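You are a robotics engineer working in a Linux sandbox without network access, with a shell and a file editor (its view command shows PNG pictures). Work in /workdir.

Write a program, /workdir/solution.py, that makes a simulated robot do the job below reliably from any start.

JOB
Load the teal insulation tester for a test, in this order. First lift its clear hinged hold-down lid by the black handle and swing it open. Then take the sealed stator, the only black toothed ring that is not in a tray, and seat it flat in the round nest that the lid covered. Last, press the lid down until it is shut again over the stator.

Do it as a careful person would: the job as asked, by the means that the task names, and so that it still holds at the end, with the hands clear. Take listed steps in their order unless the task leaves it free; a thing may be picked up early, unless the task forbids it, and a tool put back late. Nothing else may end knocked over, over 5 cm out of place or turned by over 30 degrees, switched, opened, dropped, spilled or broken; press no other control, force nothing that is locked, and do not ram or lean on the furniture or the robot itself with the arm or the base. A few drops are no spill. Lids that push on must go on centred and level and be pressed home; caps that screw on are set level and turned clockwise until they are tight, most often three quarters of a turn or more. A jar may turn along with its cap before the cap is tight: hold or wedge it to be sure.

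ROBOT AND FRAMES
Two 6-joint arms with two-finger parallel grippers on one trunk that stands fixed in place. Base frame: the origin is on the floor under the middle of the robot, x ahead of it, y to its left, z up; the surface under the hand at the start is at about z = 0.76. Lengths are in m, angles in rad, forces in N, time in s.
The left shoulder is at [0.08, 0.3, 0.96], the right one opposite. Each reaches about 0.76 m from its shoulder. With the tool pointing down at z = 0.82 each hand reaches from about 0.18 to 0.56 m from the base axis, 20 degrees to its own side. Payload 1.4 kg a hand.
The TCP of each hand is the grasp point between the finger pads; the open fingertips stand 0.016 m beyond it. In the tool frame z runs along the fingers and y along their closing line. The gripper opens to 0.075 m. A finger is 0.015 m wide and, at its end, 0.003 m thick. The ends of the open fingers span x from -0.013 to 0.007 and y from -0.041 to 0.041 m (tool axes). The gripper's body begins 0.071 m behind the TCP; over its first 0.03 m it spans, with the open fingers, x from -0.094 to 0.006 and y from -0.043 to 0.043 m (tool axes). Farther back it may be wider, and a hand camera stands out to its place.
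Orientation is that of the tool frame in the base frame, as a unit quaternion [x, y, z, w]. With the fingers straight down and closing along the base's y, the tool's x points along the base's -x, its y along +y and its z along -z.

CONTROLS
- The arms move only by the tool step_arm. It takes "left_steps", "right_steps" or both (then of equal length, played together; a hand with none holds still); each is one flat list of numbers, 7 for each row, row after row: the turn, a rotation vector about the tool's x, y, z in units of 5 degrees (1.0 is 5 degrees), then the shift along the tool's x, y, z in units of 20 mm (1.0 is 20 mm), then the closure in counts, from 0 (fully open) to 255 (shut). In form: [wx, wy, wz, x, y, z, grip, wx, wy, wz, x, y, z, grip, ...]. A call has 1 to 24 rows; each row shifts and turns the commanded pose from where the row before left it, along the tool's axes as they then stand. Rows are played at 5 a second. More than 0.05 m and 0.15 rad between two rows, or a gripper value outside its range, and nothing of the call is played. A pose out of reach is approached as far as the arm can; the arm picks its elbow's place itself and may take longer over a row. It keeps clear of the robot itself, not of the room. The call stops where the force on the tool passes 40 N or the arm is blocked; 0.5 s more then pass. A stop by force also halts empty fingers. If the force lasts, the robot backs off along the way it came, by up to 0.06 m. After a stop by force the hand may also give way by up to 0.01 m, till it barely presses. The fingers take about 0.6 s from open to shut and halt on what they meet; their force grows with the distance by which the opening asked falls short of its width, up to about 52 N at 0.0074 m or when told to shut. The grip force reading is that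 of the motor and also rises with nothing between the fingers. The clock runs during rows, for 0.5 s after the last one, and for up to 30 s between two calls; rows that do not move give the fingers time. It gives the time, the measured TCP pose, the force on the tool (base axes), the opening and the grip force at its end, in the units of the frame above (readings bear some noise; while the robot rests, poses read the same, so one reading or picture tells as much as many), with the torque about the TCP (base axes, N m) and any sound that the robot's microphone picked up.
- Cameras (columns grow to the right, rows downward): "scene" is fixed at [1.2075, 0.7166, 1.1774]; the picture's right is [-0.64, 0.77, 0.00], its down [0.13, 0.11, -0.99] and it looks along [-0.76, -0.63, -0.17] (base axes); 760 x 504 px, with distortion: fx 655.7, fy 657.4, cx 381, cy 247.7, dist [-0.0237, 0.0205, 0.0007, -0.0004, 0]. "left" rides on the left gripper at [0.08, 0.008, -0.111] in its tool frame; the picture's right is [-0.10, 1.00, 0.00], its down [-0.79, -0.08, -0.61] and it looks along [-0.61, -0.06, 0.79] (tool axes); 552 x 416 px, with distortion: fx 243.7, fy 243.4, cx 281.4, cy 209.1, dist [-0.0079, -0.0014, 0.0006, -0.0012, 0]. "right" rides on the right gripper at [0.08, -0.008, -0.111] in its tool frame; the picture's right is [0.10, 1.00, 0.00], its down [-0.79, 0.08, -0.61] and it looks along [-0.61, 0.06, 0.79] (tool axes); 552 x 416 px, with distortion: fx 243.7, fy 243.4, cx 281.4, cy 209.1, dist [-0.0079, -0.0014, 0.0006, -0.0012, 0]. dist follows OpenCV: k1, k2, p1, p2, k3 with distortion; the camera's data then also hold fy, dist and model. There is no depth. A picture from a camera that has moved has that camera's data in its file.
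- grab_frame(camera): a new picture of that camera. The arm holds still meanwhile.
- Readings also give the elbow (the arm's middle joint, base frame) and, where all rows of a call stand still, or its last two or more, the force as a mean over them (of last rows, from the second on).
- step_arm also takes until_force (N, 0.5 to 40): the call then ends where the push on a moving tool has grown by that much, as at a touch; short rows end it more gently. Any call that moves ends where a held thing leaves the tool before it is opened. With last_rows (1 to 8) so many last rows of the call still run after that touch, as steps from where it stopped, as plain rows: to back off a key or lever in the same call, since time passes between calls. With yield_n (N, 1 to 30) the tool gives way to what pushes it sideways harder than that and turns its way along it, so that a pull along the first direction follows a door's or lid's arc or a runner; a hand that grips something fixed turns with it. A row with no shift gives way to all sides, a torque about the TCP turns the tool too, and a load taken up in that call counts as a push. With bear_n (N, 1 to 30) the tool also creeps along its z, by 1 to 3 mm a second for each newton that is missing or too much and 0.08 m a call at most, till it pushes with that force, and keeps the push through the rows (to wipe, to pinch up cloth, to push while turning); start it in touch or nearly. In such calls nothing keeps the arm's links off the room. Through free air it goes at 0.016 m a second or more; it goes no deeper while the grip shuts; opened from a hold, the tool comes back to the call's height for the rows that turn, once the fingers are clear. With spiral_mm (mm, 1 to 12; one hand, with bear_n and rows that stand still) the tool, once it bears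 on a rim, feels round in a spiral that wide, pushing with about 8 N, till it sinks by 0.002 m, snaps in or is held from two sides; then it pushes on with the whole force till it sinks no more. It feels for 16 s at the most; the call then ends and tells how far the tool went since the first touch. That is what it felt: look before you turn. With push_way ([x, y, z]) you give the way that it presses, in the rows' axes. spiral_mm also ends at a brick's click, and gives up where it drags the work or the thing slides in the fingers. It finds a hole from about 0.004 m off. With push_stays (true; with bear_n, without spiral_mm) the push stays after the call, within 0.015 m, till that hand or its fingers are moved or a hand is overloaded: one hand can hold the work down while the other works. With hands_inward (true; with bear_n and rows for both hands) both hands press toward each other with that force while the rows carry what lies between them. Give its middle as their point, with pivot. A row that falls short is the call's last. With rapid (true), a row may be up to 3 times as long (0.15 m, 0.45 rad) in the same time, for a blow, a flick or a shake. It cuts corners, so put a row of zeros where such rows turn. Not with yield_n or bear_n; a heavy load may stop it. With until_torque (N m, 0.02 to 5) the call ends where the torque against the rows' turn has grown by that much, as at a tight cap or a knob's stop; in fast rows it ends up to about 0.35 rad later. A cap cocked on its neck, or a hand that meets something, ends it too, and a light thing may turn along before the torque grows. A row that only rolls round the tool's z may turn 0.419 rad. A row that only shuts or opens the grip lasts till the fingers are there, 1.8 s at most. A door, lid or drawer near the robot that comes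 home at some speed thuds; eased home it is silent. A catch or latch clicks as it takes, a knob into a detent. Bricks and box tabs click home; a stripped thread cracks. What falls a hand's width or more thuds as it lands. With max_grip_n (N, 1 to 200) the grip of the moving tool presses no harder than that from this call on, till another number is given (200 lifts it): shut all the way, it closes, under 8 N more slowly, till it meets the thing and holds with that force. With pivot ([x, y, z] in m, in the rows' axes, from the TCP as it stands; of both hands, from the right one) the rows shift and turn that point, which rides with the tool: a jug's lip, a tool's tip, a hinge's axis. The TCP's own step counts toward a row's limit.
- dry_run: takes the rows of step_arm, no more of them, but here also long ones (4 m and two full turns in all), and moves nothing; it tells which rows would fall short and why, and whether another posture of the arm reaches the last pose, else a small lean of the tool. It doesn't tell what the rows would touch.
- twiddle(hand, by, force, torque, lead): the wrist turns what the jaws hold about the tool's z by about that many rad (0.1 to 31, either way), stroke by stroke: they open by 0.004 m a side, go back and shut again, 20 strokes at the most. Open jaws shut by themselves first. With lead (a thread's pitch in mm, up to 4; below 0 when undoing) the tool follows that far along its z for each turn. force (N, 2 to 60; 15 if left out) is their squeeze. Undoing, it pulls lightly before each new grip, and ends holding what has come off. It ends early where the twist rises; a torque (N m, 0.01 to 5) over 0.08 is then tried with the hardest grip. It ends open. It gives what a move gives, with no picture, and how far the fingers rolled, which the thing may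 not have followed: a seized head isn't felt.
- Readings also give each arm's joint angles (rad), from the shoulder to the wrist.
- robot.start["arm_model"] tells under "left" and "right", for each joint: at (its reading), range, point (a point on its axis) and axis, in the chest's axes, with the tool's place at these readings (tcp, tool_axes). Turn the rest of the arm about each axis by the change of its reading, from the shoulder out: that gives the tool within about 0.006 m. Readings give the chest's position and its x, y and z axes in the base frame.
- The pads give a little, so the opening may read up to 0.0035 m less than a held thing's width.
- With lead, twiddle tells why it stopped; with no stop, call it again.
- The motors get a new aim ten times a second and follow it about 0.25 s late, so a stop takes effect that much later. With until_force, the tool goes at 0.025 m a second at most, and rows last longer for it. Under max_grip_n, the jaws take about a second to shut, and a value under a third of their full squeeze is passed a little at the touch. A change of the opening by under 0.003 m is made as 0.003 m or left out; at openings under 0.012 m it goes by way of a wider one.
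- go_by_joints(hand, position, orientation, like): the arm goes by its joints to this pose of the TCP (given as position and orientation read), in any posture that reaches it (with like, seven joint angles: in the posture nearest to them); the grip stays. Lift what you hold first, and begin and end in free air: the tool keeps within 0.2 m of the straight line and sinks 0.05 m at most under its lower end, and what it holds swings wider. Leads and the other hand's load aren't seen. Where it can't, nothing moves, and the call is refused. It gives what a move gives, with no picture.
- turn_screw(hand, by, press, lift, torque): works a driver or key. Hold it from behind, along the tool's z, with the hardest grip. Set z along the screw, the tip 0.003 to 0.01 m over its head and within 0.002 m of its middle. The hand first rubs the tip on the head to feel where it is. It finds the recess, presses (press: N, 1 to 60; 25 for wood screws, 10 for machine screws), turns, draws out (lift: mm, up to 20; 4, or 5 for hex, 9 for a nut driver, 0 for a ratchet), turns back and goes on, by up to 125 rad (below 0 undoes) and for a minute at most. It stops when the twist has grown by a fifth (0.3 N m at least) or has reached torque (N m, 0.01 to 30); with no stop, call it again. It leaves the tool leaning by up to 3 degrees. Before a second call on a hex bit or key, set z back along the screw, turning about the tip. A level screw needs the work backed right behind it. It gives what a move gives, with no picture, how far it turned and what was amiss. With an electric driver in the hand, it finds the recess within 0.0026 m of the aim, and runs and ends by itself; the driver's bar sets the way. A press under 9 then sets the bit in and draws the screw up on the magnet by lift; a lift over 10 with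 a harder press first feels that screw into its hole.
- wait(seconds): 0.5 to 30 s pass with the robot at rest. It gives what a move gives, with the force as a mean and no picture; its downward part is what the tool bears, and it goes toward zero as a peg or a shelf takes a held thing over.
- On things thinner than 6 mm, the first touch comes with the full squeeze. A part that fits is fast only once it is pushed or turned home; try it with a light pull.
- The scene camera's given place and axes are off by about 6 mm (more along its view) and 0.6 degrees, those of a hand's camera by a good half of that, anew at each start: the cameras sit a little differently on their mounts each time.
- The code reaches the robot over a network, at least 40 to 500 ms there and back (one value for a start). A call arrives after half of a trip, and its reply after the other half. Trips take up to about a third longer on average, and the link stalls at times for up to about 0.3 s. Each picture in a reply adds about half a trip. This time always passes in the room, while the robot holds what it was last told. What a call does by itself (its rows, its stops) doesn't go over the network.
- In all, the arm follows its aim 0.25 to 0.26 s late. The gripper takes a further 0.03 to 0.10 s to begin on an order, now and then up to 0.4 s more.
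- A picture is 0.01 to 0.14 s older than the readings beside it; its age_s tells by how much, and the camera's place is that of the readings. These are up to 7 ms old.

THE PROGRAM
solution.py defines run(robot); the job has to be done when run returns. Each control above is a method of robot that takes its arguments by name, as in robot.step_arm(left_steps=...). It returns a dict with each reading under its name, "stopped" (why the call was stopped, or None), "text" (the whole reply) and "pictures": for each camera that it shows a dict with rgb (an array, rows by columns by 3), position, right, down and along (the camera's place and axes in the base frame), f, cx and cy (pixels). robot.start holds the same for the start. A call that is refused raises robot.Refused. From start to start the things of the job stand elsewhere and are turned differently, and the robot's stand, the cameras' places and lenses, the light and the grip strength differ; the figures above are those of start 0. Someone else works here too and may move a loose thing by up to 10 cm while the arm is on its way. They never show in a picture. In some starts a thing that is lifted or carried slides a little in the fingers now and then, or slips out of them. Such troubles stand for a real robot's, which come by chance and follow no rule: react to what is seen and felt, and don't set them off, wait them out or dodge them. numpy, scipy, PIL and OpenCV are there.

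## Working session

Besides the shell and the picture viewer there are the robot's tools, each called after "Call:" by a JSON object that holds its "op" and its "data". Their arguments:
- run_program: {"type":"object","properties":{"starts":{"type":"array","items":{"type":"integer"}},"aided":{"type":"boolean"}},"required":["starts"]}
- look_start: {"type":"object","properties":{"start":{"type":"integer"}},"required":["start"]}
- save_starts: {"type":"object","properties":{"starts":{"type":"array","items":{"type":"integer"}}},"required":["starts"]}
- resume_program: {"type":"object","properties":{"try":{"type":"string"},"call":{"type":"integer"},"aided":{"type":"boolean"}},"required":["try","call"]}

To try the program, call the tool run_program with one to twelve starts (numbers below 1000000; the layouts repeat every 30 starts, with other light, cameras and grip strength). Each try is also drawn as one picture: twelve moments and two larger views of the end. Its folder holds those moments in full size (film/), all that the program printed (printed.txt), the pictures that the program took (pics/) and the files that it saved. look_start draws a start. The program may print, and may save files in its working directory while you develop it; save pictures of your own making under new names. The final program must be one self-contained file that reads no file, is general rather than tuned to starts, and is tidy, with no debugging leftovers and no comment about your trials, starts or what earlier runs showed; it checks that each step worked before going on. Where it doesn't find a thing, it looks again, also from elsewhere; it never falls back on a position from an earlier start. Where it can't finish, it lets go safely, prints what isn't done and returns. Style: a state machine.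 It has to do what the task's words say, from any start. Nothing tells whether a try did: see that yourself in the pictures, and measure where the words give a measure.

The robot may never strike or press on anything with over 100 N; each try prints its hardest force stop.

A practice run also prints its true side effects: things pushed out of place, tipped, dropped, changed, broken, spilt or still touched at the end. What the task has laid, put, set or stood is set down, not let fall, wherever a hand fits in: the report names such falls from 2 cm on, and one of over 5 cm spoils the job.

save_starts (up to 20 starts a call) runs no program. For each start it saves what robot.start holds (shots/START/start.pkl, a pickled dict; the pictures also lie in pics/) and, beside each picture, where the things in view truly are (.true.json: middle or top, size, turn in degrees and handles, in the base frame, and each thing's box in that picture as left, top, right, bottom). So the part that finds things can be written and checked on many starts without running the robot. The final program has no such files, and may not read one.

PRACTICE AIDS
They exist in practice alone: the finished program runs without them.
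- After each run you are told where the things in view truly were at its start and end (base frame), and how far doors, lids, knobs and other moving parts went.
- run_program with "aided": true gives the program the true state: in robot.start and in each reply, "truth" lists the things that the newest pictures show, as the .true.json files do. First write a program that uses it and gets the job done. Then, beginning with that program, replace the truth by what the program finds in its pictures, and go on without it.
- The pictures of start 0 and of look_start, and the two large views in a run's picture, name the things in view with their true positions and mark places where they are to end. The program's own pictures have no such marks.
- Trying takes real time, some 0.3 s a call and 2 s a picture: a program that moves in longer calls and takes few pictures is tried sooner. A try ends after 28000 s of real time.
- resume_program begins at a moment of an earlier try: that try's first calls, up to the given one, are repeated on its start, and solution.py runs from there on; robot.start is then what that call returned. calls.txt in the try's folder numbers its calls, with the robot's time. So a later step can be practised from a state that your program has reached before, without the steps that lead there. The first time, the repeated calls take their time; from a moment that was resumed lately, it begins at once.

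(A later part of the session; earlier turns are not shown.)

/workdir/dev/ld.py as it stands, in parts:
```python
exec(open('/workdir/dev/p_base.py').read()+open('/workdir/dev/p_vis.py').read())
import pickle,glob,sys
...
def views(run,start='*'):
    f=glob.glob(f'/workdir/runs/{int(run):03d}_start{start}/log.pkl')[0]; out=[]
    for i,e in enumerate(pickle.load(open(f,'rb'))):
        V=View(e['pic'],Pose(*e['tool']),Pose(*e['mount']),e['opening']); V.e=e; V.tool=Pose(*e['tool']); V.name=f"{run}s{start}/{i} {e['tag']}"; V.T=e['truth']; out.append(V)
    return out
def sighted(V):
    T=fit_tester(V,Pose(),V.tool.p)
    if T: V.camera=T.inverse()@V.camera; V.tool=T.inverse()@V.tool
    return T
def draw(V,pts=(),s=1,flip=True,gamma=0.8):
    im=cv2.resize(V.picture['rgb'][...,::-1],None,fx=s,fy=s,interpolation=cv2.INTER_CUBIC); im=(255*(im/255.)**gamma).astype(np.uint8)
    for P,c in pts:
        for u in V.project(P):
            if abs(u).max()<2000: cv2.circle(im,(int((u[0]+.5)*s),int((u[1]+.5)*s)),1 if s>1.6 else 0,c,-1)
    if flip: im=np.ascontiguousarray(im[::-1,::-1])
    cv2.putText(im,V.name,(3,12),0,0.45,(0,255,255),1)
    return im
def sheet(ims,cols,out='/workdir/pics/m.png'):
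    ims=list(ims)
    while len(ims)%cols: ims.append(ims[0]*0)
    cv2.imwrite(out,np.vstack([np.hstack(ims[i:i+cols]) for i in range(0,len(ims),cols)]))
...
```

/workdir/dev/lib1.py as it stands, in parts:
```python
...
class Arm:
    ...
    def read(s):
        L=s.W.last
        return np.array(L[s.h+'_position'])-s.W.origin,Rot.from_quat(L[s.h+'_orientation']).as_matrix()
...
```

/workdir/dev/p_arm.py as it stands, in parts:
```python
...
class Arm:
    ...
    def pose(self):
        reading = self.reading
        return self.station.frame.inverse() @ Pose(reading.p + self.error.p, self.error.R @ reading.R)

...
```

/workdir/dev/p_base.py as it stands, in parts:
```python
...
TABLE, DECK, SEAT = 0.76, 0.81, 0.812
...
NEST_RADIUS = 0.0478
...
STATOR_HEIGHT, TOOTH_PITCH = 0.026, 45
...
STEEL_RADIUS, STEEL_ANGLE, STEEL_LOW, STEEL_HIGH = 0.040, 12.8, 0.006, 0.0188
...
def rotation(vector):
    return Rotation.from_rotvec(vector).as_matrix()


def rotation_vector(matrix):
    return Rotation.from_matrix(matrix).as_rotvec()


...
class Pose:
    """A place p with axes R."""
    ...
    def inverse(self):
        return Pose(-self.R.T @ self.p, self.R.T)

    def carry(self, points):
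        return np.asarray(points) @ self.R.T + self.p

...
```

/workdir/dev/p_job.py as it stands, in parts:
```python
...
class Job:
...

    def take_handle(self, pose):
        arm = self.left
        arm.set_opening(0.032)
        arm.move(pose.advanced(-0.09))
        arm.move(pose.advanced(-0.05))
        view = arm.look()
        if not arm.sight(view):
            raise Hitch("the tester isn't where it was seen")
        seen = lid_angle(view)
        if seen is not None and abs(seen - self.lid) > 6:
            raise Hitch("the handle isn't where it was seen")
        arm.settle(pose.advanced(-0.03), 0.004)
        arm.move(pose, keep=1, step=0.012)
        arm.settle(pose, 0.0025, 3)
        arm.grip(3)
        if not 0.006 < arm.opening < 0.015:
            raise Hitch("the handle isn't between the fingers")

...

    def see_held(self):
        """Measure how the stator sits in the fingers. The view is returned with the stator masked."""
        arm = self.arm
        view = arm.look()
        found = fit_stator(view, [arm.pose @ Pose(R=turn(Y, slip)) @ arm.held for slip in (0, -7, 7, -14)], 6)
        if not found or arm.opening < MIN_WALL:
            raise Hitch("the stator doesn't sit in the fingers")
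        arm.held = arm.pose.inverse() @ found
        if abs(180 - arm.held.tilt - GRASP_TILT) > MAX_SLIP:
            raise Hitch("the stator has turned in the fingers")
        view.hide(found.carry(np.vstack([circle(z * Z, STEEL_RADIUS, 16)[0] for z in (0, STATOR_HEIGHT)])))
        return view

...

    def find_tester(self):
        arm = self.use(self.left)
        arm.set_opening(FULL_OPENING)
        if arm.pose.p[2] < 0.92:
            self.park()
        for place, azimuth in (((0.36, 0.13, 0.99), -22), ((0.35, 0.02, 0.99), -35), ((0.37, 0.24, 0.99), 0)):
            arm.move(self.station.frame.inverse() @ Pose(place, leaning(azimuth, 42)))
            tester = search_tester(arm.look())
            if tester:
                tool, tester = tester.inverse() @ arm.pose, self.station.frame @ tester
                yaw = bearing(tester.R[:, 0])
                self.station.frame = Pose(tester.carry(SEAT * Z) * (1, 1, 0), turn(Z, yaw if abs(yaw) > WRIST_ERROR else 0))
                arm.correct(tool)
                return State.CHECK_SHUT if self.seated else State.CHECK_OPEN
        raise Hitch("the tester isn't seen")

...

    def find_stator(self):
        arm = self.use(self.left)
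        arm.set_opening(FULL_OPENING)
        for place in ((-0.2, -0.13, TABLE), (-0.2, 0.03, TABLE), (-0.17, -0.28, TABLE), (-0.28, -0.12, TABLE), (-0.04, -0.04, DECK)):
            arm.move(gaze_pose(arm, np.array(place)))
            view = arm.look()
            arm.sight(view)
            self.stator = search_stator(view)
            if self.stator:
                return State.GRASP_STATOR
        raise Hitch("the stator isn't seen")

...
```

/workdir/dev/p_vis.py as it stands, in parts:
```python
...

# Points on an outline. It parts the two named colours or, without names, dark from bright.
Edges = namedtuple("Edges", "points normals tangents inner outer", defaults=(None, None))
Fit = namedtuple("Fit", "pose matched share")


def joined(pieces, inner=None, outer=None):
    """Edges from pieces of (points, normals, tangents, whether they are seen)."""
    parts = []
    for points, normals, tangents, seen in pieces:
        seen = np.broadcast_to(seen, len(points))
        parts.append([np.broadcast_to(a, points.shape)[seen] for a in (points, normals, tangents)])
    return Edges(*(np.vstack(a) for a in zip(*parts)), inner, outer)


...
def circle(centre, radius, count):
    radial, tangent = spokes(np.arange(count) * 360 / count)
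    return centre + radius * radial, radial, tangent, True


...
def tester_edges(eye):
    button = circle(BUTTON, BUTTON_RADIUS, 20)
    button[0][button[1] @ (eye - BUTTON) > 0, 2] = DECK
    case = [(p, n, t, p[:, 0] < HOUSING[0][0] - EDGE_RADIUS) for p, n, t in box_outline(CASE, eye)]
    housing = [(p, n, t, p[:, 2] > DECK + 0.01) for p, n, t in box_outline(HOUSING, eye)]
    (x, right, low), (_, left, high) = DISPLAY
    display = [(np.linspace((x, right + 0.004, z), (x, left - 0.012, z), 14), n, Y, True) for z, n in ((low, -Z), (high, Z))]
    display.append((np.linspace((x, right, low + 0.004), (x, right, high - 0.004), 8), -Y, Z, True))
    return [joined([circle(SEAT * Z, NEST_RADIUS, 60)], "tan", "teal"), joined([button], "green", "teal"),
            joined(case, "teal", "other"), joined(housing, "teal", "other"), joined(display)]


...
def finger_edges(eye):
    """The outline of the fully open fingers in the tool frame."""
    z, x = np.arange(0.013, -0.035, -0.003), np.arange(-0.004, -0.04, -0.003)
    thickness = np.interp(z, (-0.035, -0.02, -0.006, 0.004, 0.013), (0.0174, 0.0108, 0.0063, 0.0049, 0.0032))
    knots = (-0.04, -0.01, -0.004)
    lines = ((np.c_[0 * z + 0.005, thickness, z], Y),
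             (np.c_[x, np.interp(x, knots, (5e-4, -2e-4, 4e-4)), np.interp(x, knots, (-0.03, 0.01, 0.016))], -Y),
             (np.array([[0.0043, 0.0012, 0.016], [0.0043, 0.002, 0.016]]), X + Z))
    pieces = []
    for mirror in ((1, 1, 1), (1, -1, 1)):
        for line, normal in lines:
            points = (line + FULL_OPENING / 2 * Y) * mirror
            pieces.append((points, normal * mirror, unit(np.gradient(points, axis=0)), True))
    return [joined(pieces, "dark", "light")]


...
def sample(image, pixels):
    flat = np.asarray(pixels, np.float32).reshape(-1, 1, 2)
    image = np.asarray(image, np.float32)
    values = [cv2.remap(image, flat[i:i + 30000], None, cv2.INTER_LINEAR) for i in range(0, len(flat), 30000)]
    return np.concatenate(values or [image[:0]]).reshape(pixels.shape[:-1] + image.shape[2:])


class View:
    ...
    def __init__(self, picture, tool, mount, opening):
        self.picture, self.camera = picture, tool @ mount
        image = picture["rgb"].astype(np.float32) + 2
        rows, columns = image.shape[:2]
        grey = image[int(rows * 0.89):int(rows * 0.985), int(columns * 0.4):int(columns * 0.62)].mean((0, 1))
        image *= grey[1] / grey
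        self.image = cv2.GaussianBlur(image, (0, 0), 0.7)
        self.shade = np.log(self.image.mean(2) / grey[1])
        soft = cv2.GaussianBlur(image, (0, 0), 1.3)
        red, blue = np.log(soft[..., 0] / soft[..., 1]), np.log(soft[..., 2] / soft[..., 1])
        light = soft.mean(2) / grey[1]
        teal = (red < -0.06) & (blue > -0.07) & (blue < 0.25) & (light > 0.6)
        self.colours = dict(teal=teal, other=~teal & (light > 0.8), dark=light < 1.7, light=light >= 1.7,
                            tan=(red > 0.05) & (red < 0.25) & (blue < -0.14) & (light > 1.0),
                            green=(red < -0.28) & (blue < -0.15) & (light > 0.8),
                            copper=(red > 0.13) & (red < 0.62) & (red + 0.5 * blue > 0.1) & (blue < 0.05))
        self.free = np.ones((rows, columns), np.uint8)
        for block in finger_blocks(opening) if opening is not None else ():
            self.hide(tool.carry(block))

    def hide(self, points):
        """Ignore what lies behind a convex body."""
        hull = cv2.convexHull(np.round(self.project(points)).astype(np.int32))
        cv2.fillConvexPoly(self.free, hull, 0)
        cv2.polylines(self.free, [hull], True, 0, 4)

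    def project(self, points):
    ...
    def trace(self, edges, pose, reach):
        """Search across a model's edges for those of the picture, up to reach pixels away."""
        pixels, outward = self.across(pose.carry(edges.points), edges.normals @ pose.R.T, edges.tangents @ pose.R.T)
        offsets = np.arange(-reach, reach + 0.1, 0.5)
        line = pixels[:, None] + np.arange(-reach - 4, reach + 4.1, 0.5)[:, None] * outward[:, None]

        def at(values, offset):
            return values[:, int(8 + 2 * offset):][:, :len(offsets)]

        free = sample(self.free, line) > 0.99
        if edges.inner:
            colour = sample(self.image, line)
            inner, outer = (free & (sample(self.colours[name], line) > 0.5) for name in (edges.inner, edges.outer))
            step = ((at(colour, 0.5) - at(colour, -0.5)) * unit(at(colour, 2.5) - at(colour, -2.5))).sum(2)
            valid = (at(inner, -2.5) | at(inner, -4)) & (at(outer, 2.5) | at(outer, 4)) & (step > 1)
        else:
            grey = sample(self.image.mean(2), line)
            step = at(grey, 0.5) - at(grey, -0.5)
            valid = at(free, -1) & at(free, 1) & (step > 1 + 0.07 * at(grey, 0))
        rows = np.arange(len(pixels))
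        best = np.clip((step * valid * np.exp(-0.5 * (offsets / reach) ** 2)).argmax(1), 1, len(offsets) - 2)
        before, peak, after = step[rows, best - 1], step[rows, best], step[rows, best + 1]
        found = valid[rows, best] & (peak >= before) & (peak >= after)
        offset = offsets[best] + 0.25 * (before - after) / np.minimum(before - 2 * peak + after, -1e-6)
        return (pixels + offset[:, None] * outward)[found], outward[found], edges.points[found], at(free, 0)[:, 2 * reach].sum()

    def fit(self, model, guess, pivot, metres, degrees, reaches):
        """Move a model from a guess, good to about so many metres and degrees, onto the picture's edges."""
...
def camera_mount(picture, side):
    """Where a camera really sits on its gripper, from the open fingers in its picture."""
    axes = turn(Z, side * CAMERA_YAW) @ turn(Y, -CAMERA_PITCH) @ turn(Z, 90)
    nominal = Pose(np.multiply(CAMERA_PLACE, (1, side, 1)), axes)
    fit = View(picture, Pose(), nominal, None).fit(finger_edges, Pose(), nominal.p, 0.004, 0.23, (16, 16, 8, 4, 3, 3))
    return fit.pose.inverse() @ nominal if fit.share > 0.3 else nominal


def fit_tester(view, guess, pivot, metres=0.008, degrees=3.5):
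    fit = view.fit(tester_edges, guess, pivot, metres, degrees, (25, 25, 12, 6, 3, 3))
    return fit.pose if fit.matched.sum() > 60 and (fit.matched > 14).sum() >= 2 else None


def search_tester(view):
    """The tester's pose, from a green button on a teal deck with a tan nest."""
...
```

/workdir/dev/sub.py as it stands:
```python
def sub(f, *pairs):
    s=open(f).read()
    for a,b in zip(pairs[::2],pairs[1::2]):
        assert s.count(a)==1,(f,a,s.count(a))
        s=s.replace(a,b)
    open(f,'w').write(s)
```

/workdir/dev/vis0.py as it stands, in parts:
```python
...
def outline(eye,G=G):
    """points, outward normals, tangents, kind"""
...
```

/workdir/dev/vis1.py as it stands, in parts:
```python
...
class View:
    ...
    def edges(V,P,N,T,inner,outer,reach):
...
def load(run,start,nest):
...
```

View /workdir/pics/m.png

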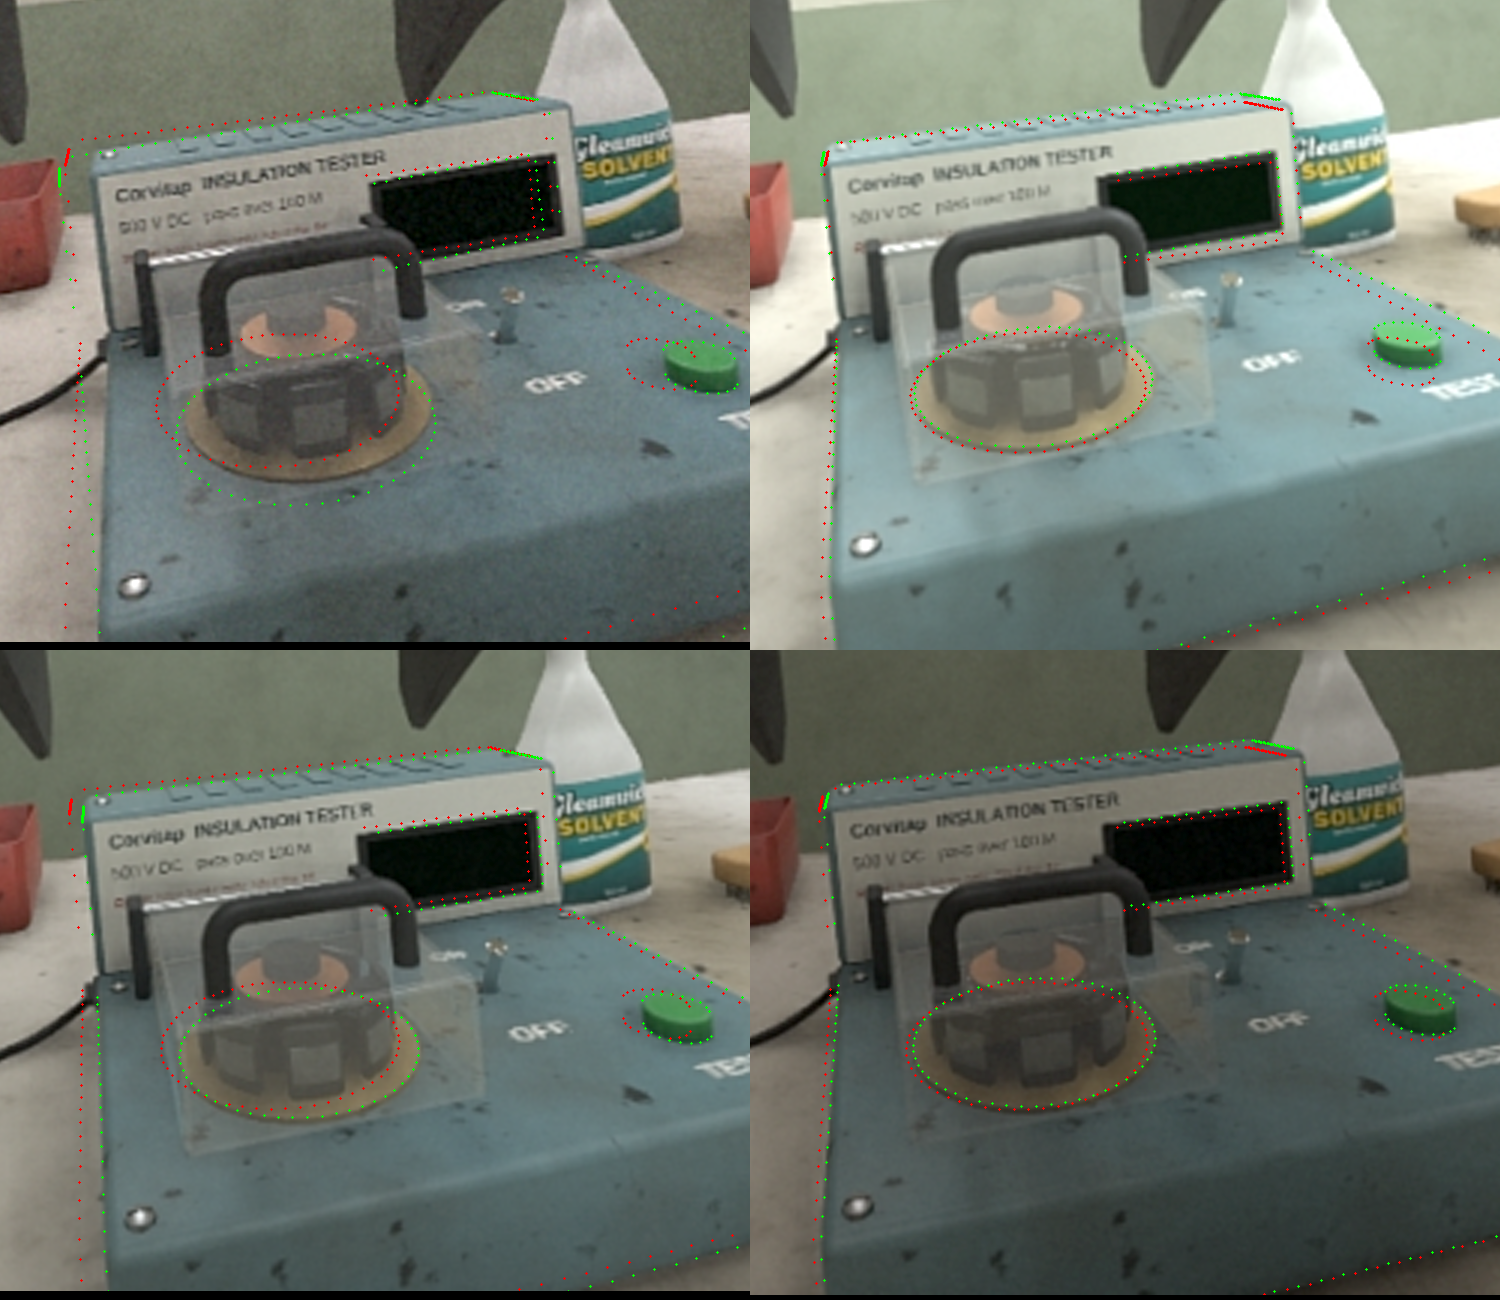

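```bash
cd /workdir/dev && cat > b5.py <<'E'
exec(open('ld.py').read())
ims=[]
for run,st,i in ((15,2,19),(15,0,25)):
    V=views(run,st)[i]
    ims.append(draw(V,s=1.4))
    m=np.zeros_like(V.picture['rgb'])
    for n,c in (('other',(90,90,90)),('teal',(0,200,200)),('tan',(220,180,80)),('green',(0,255,0)),('copper',(255,60,0))): m[V.colours[n]]=c
    V.picture=dict(V.picture,rgb=m); ims.append(draw(V,s=1.4,gamma=1))
sheet(ims,2)
V=views(15,2)[19]
for r in ((25,25,12,6,3,3),(40,25,25,12,6,3,3),(25,25,25,12,12,6,3,3)):
    f=V.fit(tester_edges,Pose(),V.tool.p,0.008,3.5,r); print(f.matched,f.share,f.pose.carry(SEAT*Z))
E
python3 b5.py
```

```text
[ 0 19 15 29 19] 0.296028880866426 [-0.0199 -0.0055  0.8112]
[ 0 18 17 31 23] 0.3212996389891697 [-0.0201 -0.0053  0.8117]
[ 0 20 16 30 22] 0.3176895306859206 [-0.0197 -0.0054  0.8111]
```

View /workdir/pics/m.png

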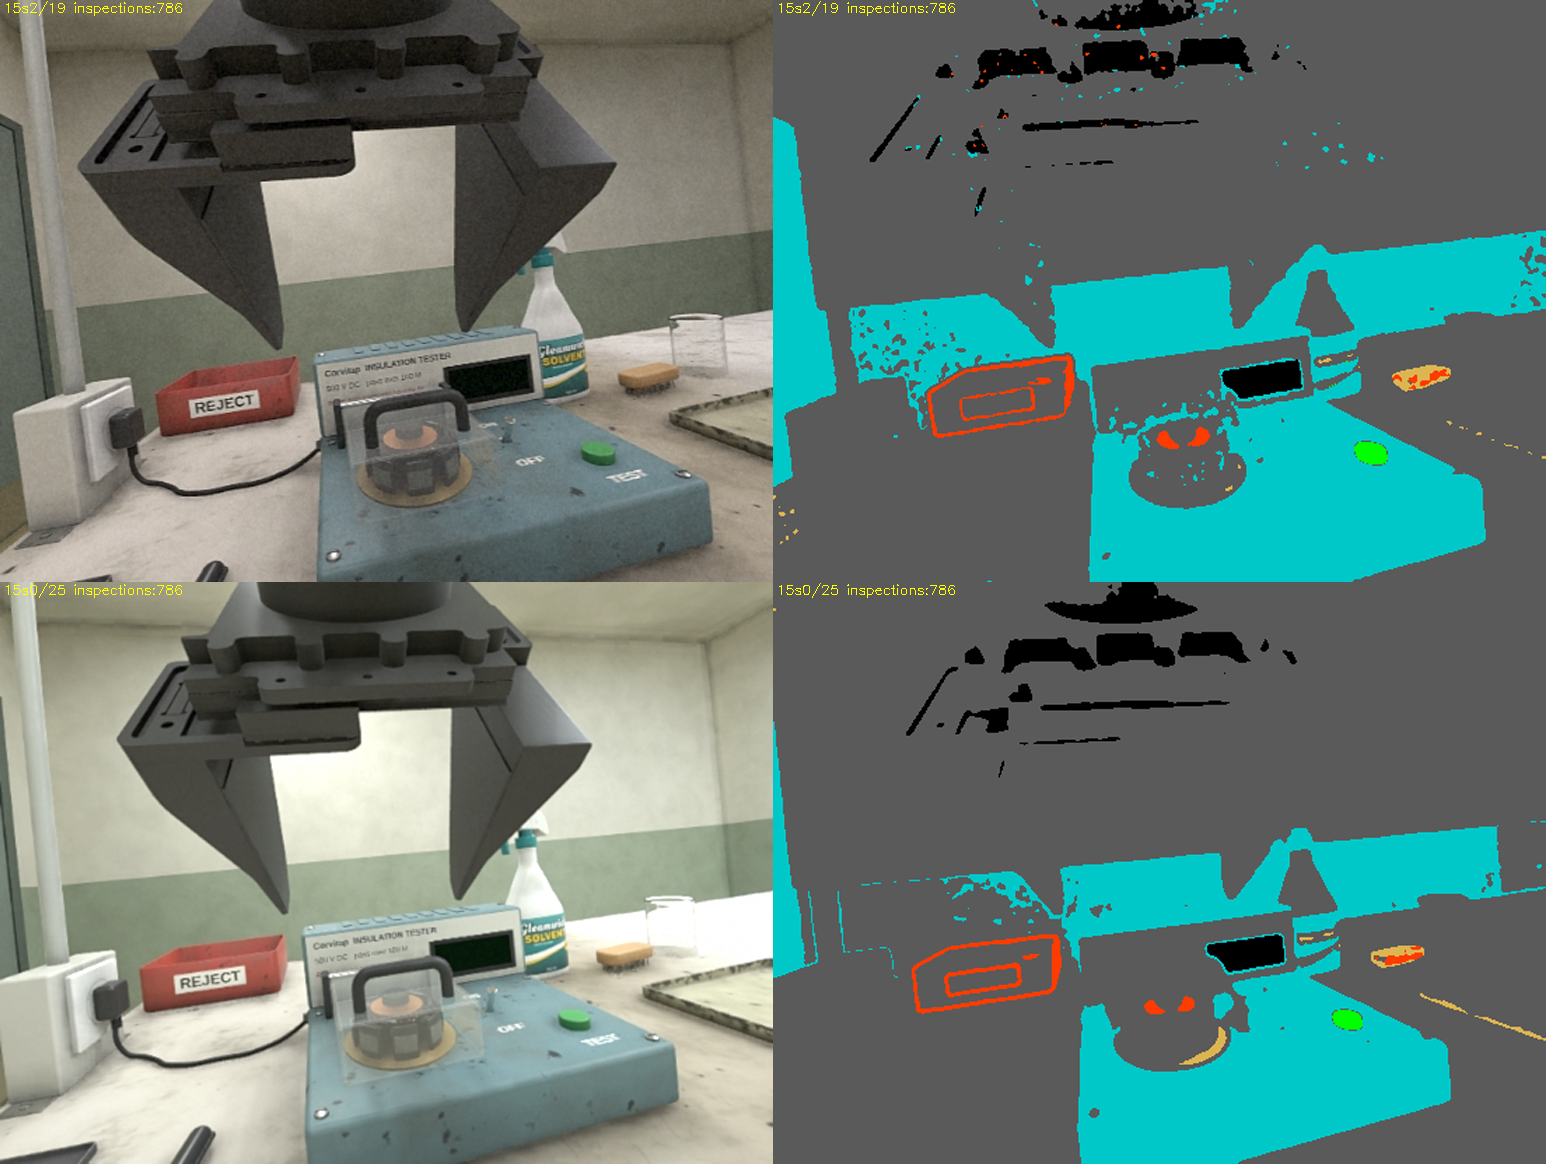

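```bash
cd /workdir/dev && cat > b6.py <<'E'
exec(open('ld.py').read())
def rb(V,P):
    soft=cv2.GaussianBlur(V.image,(0,0),1.1); u=V.project(P); ok=sample(V.free,u)>0.99
    c=sample(soft,u)[ok]
    if len(c)<4: return '   -    -   '
    return f'{np.median(np.log(c[:,0]/c[:,1])):5.2f} {np.median(np.log(c[:,2]/c[:,1])):5.2f} '
print(' '*30+'deck        front       housetop    wall        table       nest        deck_u_lid  label')
for d in sorted(glob.glob('/workdir/runs/01[0345]*/log.pkl')):
    run,st=d.split('/')[-2].split('_start')
    Vs=[V for V in views(run,st) if V.e['tag'].startswith('inspections')]
    for V in (Vs[2],Vs[-1]):
        if not sighted(V): continue
        ys=np.linspace(-0.15,0.05,12)
        L=lambda x,z,y=ys: np.c_[0*y+x,y,0*y+z]
        nest=circle(SEAT*Z,0.044,36)[0][14:23]
        print(f'{V.name[:22]:22s}{V.T.get("tester lid",{}).get("now",-1):6.0f}  ',rb(V,L(-0.075,DECK)),rb(V,L(-0.085,0.785)),rb(V,L(0.105,0.895)),rb(V,L(0.155,0.902)),rb(V,np.c_[np.linspace(-0.08,0.05,10),np.full(10,0.1),np.full(10,0.76)]),rb(V,nest),rb(V,circle(SEAT*Z,0.052,36)[0][14:23]),rb(V,L(0.095,0.883)),sep='')
E
python3 b6.py
```

```text
                              deck        front       housetop    wall        table       nest        deck_u_lid  label
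010s1/4 inspections:74    95  -0.23  0.13 -0.22  0.10 -0.16  0.10 -0.07 -0.07  0.03  0.02  0.14 -0.30 -0.09  0.02 -0.02  0.02 
010s1/19 inspections:7    -0  -0.24  0.13 -0.22  0.09 -0.18  0.12 -0.08 -0.08  0.03  0.02  0.10 -0.16 -0.05  0.02 -0.01  0.03 
010s19/4 inspections:7    95  -0.22  0.11 -0.22  0.09 -0.15  0.09 -0.07 -0.09  0.04  0.00  0.16 -0.34 -0.11  0.02 -0.01  0.00 
010s19/35 inspections:    -0  -0.22  0.11 -0.22  0.09 -0.20  0.10 -0.07 -0.10  0.04 -0.00  0.12 -0.21 -0.04 -0.00 -0.00  0.01 
010s8/4 inspections:74    95  -0.20  0.12 -0.21  0.09 -0.13  0.09 -0.05 -0.09  0.06  0.01  0.17 -0.31 -0.08  0.03  0.01  0.01 
010s8/49 inspections:7    -0  -0.21  0.12 -0.20  0.10 -0.17  0.11 -0.06 -0.09  0.05  0.02  0.13 -0.18 -0.02  0.01  0.01  0.02 
013s17/16 inspections:    92  -0.25  0.18 -0.24  0.16 -0.17  0.16 -0.08 -0.02  0.02  0.06  0.14 -0.27 -0.20  0.16 -0.03  0.08 
013s17/22 inspections:    -0  -0.26  0.19 -0.24  0.16 -0.23  0.18 -0.10 -0.03  0.02  0.07  0.09 -0.11 -0.05  0.08 -0.02  0.09 
013s19/4 inspections:7    95  -0.22  0.11 -0.22  0.09 -0.15  0.09 -0.06 -0.09  0.04 -0.00  0.16 -0.34 -0.09  0.01 -0.01  0.00 
013s19/31 inspections:    -0  -0.23  0.11 -0.22  0.09 -0.20  0.10 -0.07 -0.10  0.03 -0.00  0.11 -0.20 -0.05  0.01 -0.00  0.01 
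013s4/4 inspections:78    95  -0.22  0.14 -0.21  0.10 -0.15  0.11 -0.07 -0.07  0.05  0.02  0.15 -0.32 -0.11  0.04 -0.01  0.03 
013s4/25 inspections:7    -0  -0.22  0.13 -0.21  0.10 -0.18  0.12 -0.07 -0.08  0.05  0.01  0.11 -0.18 -0.04  0.01 -0.00  0.03 
014s10/5 inspections:7    44  -0.23  0.16 -0.23  0.14 -0.13  0.14 -0.05  0.03  0.04  0.04  0.18 -0.32 -0.10  0.05 -0.01  0.07 
014s10/9 inspections:7    34  -0.23  0.16 -0.23  0.13 -0.13  0.14 -0.07 -0.04  0.05  0.04  0.18 -0.32 -0.08  0.04 -0.01  0.07 
014s14/4 inspections:7    95  -0.23  0.13 -0.23  0.10 -0.17  0.11 -0.07 -0.07  0.04  0.02  0.17 -0.31 -0.08  0.02 -0.02  0.03 
014s14/19 inspections:    -0  -0.23  0.13 -0.22  0.10 -0.20  0.13 -0.08 -0.07  0.04  0.02  0.10 -0.16 -0.02 -0.01 -0.01  0.03 
014s26/4 inspections:7    95  -0.26  0.16 -0.26  0.12 -0.18  0.14 -0.10 -0.05  0.01  0.04  0.15 -0.31 -0.10  0.05 -0.04  0.05 
014s26/19 inspections:    -0  -0.27  0.16 -0.25  0.12 -0.23  0.15 -0.10 -0.06  0.01  0.04  0.09 -0.16 -0.07  0.07 -0.03  0.05 
015s0/4 inspections:78    95  -0.22  0.14 -0.20  0.10 -0.15  0.11 -0.07 -0.07  0.04  0.02  0.15 -0.29 -0.08  0.02 -0.01  0.03 
015s0/25 inspections:7    -0  -0.23  0.15 -0.21  0.10 -0.17  0.13 -0.08 -0.06  0.03  0.03  0.10 -0.16 -0.04  0.03 -0.01  0.04 
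015s10/4 inspections:7    95  -0.23  0.16 -0.23  0.13 -0.16  0.14 -0.06 -0.04  0.05  0.04  0.17 -0.31 -0.11  0.06 -0.01  0.05 
015s10/19 inspections:    -0  -0.24  0.16 -0.22  0.13 -0.21  0.16 -0.08 -0.04  0.04  0.04  0.11 -0.15 -0.05  0.05 -0.01  0.07 
015s2/4 inspections:78    95  -0.25  0.17 -0.24  0.14 -0.18  0.15 -0.09 -0.04  0.01  0.06  0.14 -0.26 -0.13  0.09 -0.04  0.06 
015s2/19 inspections:7    -0  -0.25  0.18 -0.25  0.14 -0.22  0.17 -0.10 -0.04  0.02  0.06 -0.16  0.14 -0.20  0.17 -0.04  0.07 
```

```bash
cd /workdir/dev && cp p_vis.py p_vis_old.py && cat > e3.py <<'E'
from sub import sub
sub('p_vis.py','''        teal = (red < -0.06) & (blue > -0.07) & (blue < 0.25) & (light > 0.6)
        self.colours = dict(teal=teal, other=~teal & (light > 0.8), dark=light < 1.7, light=light >= 1.7,
                            tan=(red > 0.05) & (red < 0.25) & (blue < -0.14) & (light > 1.0),
''','''        teal = (blue - red > 0.16) & (red > -0.5) & (red < -0.06) & (light > 0.6)
        self.colours = dict(teal=teal, other=~teal & (light > 0.8), dark=light < 1.7, light=light >= 1.7,
                            pale_teal=(blue - red > 0.06) & (light > 1.0),
                            tan=(blue - red < -0.13) & (red > 0.04) & (red < 0.25) & (light > 1.0),
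''','"tan", "teal")','"tan", "pale_teal")')
E
python3 e3.py; cat > b7.py <<'E'
import sys
src=open('ld.py').read()
if sys.argv[1]=='old': src=src.replace('p_vis.py','p_vis_old.py')
exec(src)
from multiprocessing import Pool
def one(d):
    run,st=d.split('/')[-2].split('_start'); out=[]
    rng=np.random.default_rng(1)
    for V in views(run,st):
        tag=V.e['tag'].split(':')[0]
        if tag not in('inspections','take_handle'): continue
        T=fit_tester(V,Pose(),V.tool.p)
        if not T: out.append((V.name,tag,0,None)); continue
        fs=[]
        for k in range(6):
            R=rotation(np.radians(rng.normal(0,1.5,3))); piv=V.tool.p
            G=Pose(piv-R@piv+rng.normal(0,0.006,3),R)@T
            fs.append(V.fit(tester_edges,G,piv,0.008,3.5,(25,25,12,6,3,3)))
        b=max(fs,key=lambda f:f.share); ref=b.pose.inverse().carry(V.tool.p)
        out.append((V.name,tag,b.share,[(np.linalg.norm(f.pose.inverse().carry(V.tool.p)-ref)*1000,f.share) for f in fs],V.T.get('tester lid',{}).get('now',-1)))
    return out
R=sum(Pool(8).map(one,sorted(glob.glob('/workdir/runs/01[03456789]*/log.pkl'))),[])
for tag in ('inspections','take_handle'):
    r=[x for x in R if x[1]==tag]
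    e=np.array([x[3] for x in r if x[3]]).reshape(-1,2)
    print(tag,len(r),'none',sum(x[3] is None for x in r),'best share pct',np.percentile([x[2] for x in r],[0,5,50]),'err pct50,90,99',np.percentile(e[:,0],[50,90,99]).round(1),'bad>5',(e[:,0]>5).sum(),'of',len(e),'bad shares',np.sort(e[e[:,0]>5,1]).round(2)[-12:])
E
nproc; time python3 b7.py old; python3 b7.py new
```

```text
2
inspections 98 none 0 best share pct [0.427  0.5061 0.6388] err pct50,90,99 [0.2 0.6 2.8] bad>5 6 of 588 bad shares [0.25 0.27 0.28 0.3  0.33 0.36]
take_handle 33 none 0 best share pct [0.6196 0.6624 0.7427] err pct50,90,99 [0.1 0.5 1.3] bad>5 0 of 198 bad shares []
inspections 98 none 0 best share pct [0.5972 0.6251 0.7041] err pct50,90,99 [0.2 0.5 0.7] bad>5 0 of 588 bad shares []
take_handle 33 none 2 best share pct [0.     0.3018 0.6071] err pct50,90,99 [ 0.2  1.2 11.5] bad>5 9 of 186 bad shares [0.33 0.35 0.38 0.38 0.49 0.49 0.5  0.5  0.51]
real	0m40.664s
user	1m17.662s
sys	0m2.051s
```

```bash
cd /workdir/dev && cat > b8.py <<'E'
exec(open('ld.py').read())
bad=[]
for d in sorted(glob.glob('/workdir/runs/01[03456789]*/log.pkl')):
    run,st=d.split('/')[-2].split('_start')
    for V in views(run,st):
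        if V.e['tag'].startswith('take_handle'):
            f=V.fit(tester_edges,Pose(),V.tool.p,0.008,3.5,(25,25,12,6,3,3)); bad.append((f.share,f.matched,V))
bad.sort(key=lambda b:b[0]); ims=[]
for s,m,V in bad[:8]: print(V.name,s,m)
for s,m,V in (bad[0],bad[3]):
    ims.append(draw(V,s=1.4))
    soft=cv2.GaussianBlur(V.image,(0,0),1.3); cool=np.log(soft[...,2]/soft[...,0])
    m=np.zeros_like(V.picture['rgb'])
    for n,c in (('other',(90,90,90)),('pale_teal',(0,120,120)),('teal',(0,200,200)),('tan',(220,180,80)),('green',(0,255,0)),('copper',(255,60,0))): m[V.colours[n]]=c
    print(np.percentile(cool[V.colours['pale_teal']],[10,30,50,70,90]))
    V.picture=dict(V.picture,rgb=m); ims.append(draw(V,s=1.4,gamma=1))
sheet(ims,2)
E
python3 b8.py
```

```text
010s8/2 take_handle:764 0.27450980392156865 [ 9  0 12  9 12]
013s19/28 take_handle:799 0.3583815028901734 [ 7  0  6 38 11]
013s17/19 take_handle:799 0.5029940119760479 [34  0  9 26 15]
013s4/18 take_handle:799 0.5029940119760479 [27  0  5 30 22]
010s1/18 take_handle:764 0.5055555555555555 [ 9  0 28 32 22]
014s10/2 take_handle:798 0.5094339622641509 [ 6  0 15 42 18]
013s19/30 take_handle:799 0.5157232704402516 [14  0 13 34 21]
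013s4/22 take_handle:799 0.5263157894736842 [16  0  5 48 21]
[0.1145 0.1523 0.1754 0.1976 0.2403]
[0.1398 0.1955 0.2225 0.2413 0.2723]
```

View /workdir/pics/m.png

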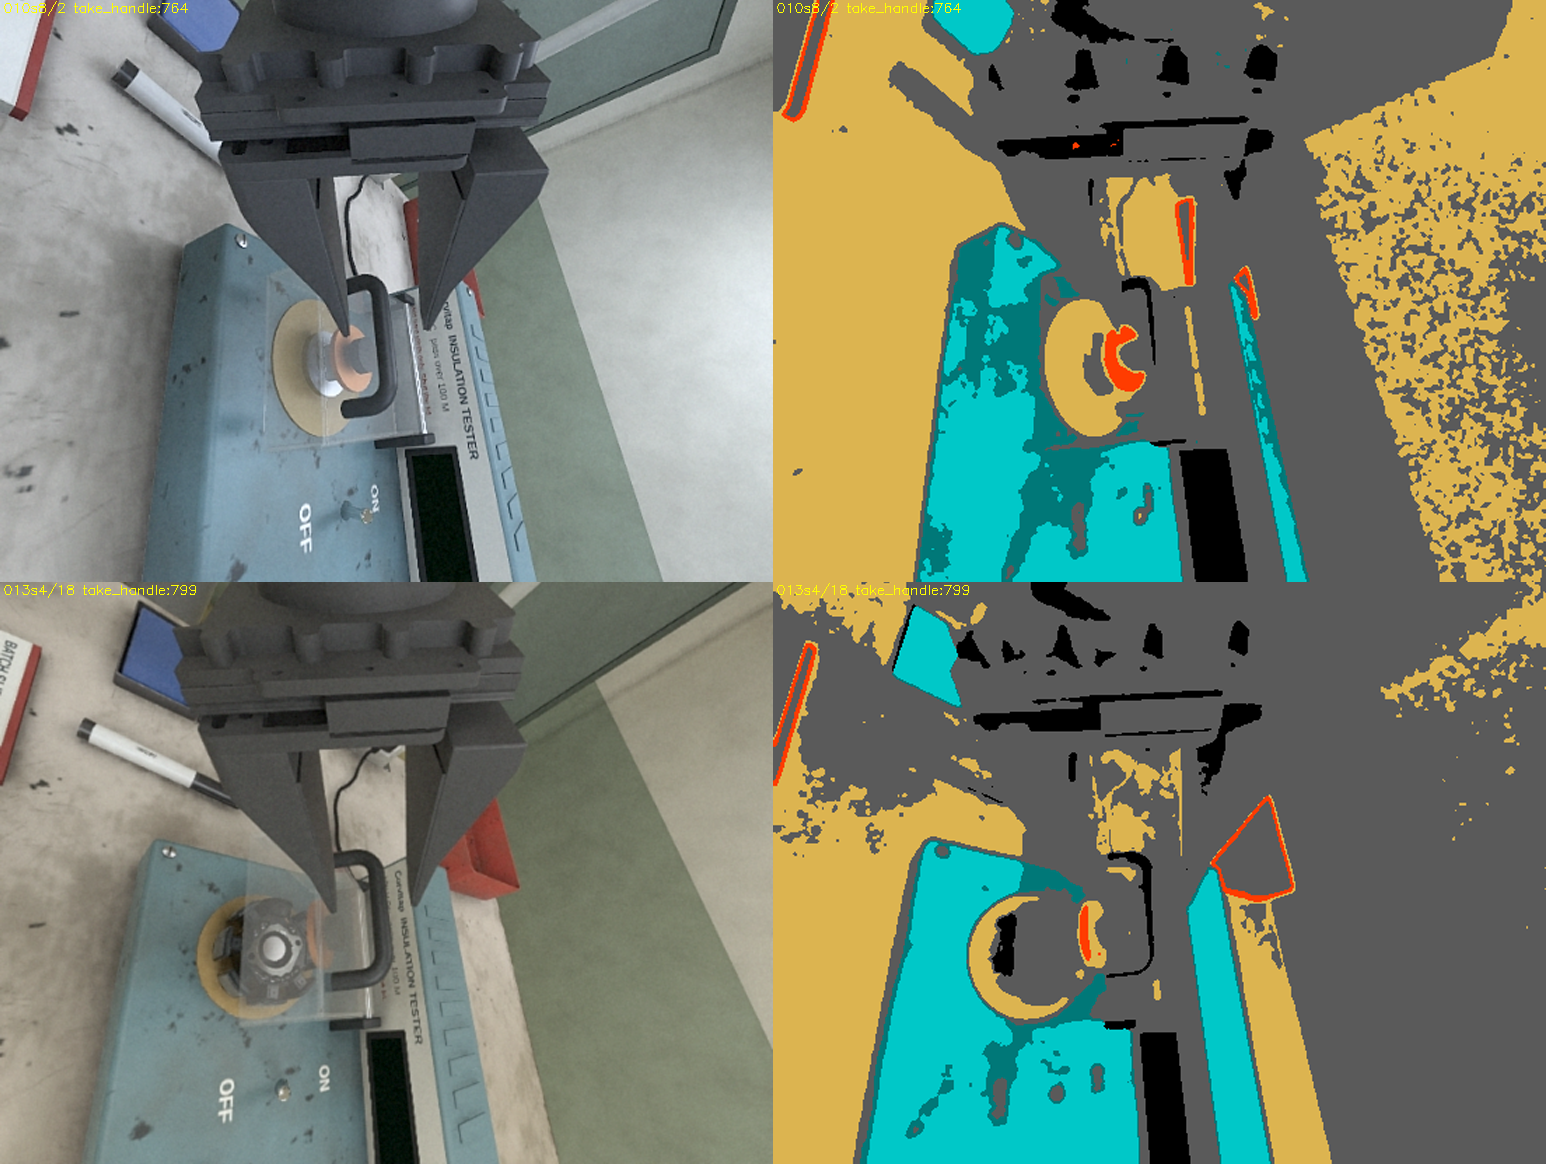

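```bash
cd /workdir/dev && cp p_vis_old.py p_vis.py && cat > e3.py <<'E'
from sub import sub
sub('p_vis.py','''# Points on an outline. It parts the two named colours or, without names, dark from bright.
Edges = namedtuple("Edges", "points normals tangents inner outer", defaults=(None, None))
''','''# Points on the outline of a patch of the named colour or, without one, of any darker patch.
Edges = namedtuple("Edges", "points normals tangents colour")
''','def joined(pieces, inner=None, outer=None):','def joined(pieces, colour=None):',
'zip(*parts)), inner, outer)','zip(*parts)), colour)',
'''    return [joined([circle(SEAT * Z, NEST_RADIUS, 60)], "tan", "teal"), joined([button], "green", "teal"),
            joined(case, "teal", "other"), joined(housing, "teal", "other"), joined(display)]''',
'''    return [joined([circle(SEAT * Z, NEST_RADIUS, 60)], "tan"), joined([button], "green"),
            joined(case, "teal"), joined(housing, "teal"), joined(display)]''',
'joined(pieces, "dark", "light")','joined(pieces, "dark")',
'''        teal = (red < -0.06) & (blue > -0.07) & (blue < 0.25) & (light > 0.6)
        self.colours = dict(teal=teal, other=~teal & (light > 0.8), dark=light < 1.7, light=light >= 1.7,
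                            tan=(red > 0.05) & (red < 0.25) & (blue < -0.14) & (light > 1.0),
''','''        self.colours = dict(dark=light < 1.7,
                            teal=(red < -0.06) & (blue - red > 0.07) & (blue < 0.3) & (light > 0.6),
                            tan=(red > 0.04) & (red < 0.3) & (blue - red < -0.13) & (light > 1.0),
''','''        self.free = np.ones''','''        # Each of these rises by more than 1 across the outline of its colour, in any light.
        self.borders = dict(dark=np.log(light) / 0.3, teal=(red - blue) / 0.16, tan=(blue - red) / 0.22, green=blue / 0.15)
        self.free = np.ones''',
'''        if edges.inner:
            colour = sample(self.image, line)
            inner, outer = (free & (sample(self.colours[name], line) > 0.5) for name in (edges.inner, edges.outer))
''','''        if edges.colour:
            colour, border = sample(self.image, line), sample(self.borders[edges.colour], line)
            inside = sample(self.colours[edges.colour], line) > 0.5
''','''            valid = (at(inner, -2.5) | at(inner, -4)) & (at(outer, 2.5) | at(outer, 4)) & (step > 1)
''','''            valid = (at(inside, -2.5) | at(inside, -4)) & (at(border, 3) - at(border, -3) > 1) & (step > 1)
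            valid &= at(free, -2.5) & at(free, 2.5)
''')
E
python3 e3.py; python3 b7.py new; cat > b9.py <<'E'
import sys
out={}
for ver in ('p_vis_old.py','p_vis.py'):
    exec(open('ld.py').read().replace('p_vis.py',ver)); r=[]
    for s in range(30):
        S=pickle.load(open(f'/workdir/shots/{s}/start.pkl','rb'))
        for n,sd in (('left',1),('right',-1)):
            m=camera_mount(S['pictures'][n],sd); r.append(np.r_[m.p*1000,np.degrees(rotation_vector(m.R))])
    out[ver]=np.array(r)
d=out['p_vis.py']-out['p_vis_old.py']; print(d.mean(0),d.std(0),abs(d).max(0)); print(out['p_vis.py'][::2].std(0))
E
python3 b9.py
```

```text
inspections 98 none 0 best share pct [0.569  0.5825 0.6837] err pct50,90,99 [0.2 0.5 1.1] bad>5 0 of 588 bad shares []
take_handle 33 none 0 best share pct [0.6613 0.6715 0.7548] err pct50,90,99 [0.1 0.4 1.2] bad>5 0 of 198 bad shares []
[-0.0013 -0.0052 -0.0068 -0.0006  0.0016  0.0021] [0.0394 0.0236 0.0735 0.0116 0.012  0.0118] [0.1603 0.0802 0.1894 0.0436 0.0462 0.0394]
[3.5364 2.1489 3.1857 0.0609 0.0404 0.0755]
```

```bash
cd /workdir/dev && cat > b10.py <<'E'
import sys
src=open('ld.py').read()
if sys.argv[1]=='old': src=src.replace('p_vis.py','p_vis_old.py')
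exec(src)
from multiprocessing import Pool
def one(d):
    run,st=d.split('/')[-2].split('_start'); out=[]
    rng=np.random.default_rng(1)
    for V in views(run,st):
        tag=V.e['tag'].split(':')[0]
        if tag=='find_tester':
            out.append((V.name,'ft',search_tester(V))); continue
        if tag not in('see_held','find_stator'): continue
        if tag=='see_held':
            if V.tool.p[2]<0.83: continue
            H=V.tool@Pose(*V.e['held'])
            V.hide(H.carry(np.vstack([circle(z * Z, STEEL_RADIUS, 16)[0] for z in (0, STATOR_HEIGHT)])))
        T=V.fit(tester_edges,Pose(),V.tool.p,0.008,3.5,(25,25,12,6,3,3)).pose
        fs=[]
        for k in range(6):
            R=rotation(np.radians(rng.normal(0,1.5,3))); piv=V.tool.p
            G=Pose(piv-R@piv+rng.normal(0,0.006,3),R)@T
            fs.append(V.fit(tester_edges,G,piv,0.008,3.5,(25,25,12,6,3,3)))
        b=max(fs,key=lambda f:f.share); ref=b.pose.inverse().carry(V.tool.p)
        out.append((V.name,tag,b.share,[(np.linalg.norm(f.pose.inverse().carry(V.tool.p)-ref)*1000,f.share) for f in fs],b.matched))
    return out
R=sum(Pool(2).map(one,sorted(glob.glob('/workdir/runs/01[03456789]*/log.pkl'))),[])
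print('find_tester',[x[2] is not None for x in R if x[1]=='ft'])
for tag in ('see_held','find_stator'):
    r=[x for x in R if x[1]==tag]
    e=np.array([x[3] for x in r if x[3]]).reshape(-1,2)
    print(tag,len(r),'best share pct',np.percentile([x[2] for x in r],[0,5,50]),'err pct50,90,99',np.percentile(e[:,0],[50,90,99]).round(1),'bad>3',(e[:,0]>3).sum(),'of',len(e),'bad shares',np.sort(e[e[:,0]>3,1]).round(2)[-12:])
    for x in sorted(r,key=lambda x:x[2])[:4]: print('    ',x[0],round(x[2],2),x[4])
E
python3 b10.py old; python3 b10.py new
```

```text
find_tester [True, True, True, True, True, True, True, True, True, True, True, True]
see_held 44 best share pct [0.5792 0.6557 0.7339] err pct50,90,99 [0.  0.1 2.6] bad>3 3 of 264 bad shares [0.29 0.35 0.62]
     015s0/17 see_held:833 0.58 [34 19 56 14  5]
     013s4/11 see_held:830 0.64 [24 18 52 23 12]
     015s10/11 see_held:833 0.66 [31 19 52 40 10]
     015s2/13 see_held:833 0.66 [36  5 21 15 29]
find_stator 28 best share pct [0.8239 0.8295 0.8736] err pct50,90,99 [0.3 0.8 1.3] bad>3 0 of 168 bad shares []
     015s0/9 find_stator:944 0.82 [57 14 36 13 25]
     015s0/11 find_stator:944 0.82 [57 16 33 14 26]
     014s26/5 find_stator:938 0.84 [59  0 67 11  8]
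     010s8/10 find_stator:911 0.84 [44 20 38 15 36]
find_tester [True, True, True, True, True, True, True, True, True, True, True, True]
see_held 44 best share pct [0.5202 0.6375 0.6968] err pct50,90,99 [0.  0.1 0.3] bad>3 0 of 264 bad shares []
     015s0/17 see_held:833 0.52 [34 15 58  4  5]
     015s0/18 see_held:833 0.63 [43 11 27  3 29]
     015s2/12 see_held:833 0.64 [41  6 23  9 26]
     013s19/19 see_held:830 0.64 [27 20 58  7 11]
find_stator 28 best share pct [0.7484 0.7555 0.868 ] err pct50,90,99 [0.3 0.9 2. ] bad>3 1 of 168 bad shares [0.74]
     010s8/32 find_stator:911 0.75 [28 20 52  5 11]
     010s8/11 find_stator:911 0.75 [26 17 57  4 12]
     010s8/20 find_stator:911 0.76 [27 20 56  3 11]
     010s19/19 find_stator:911 0.78 [25 18 56  0 13]
```

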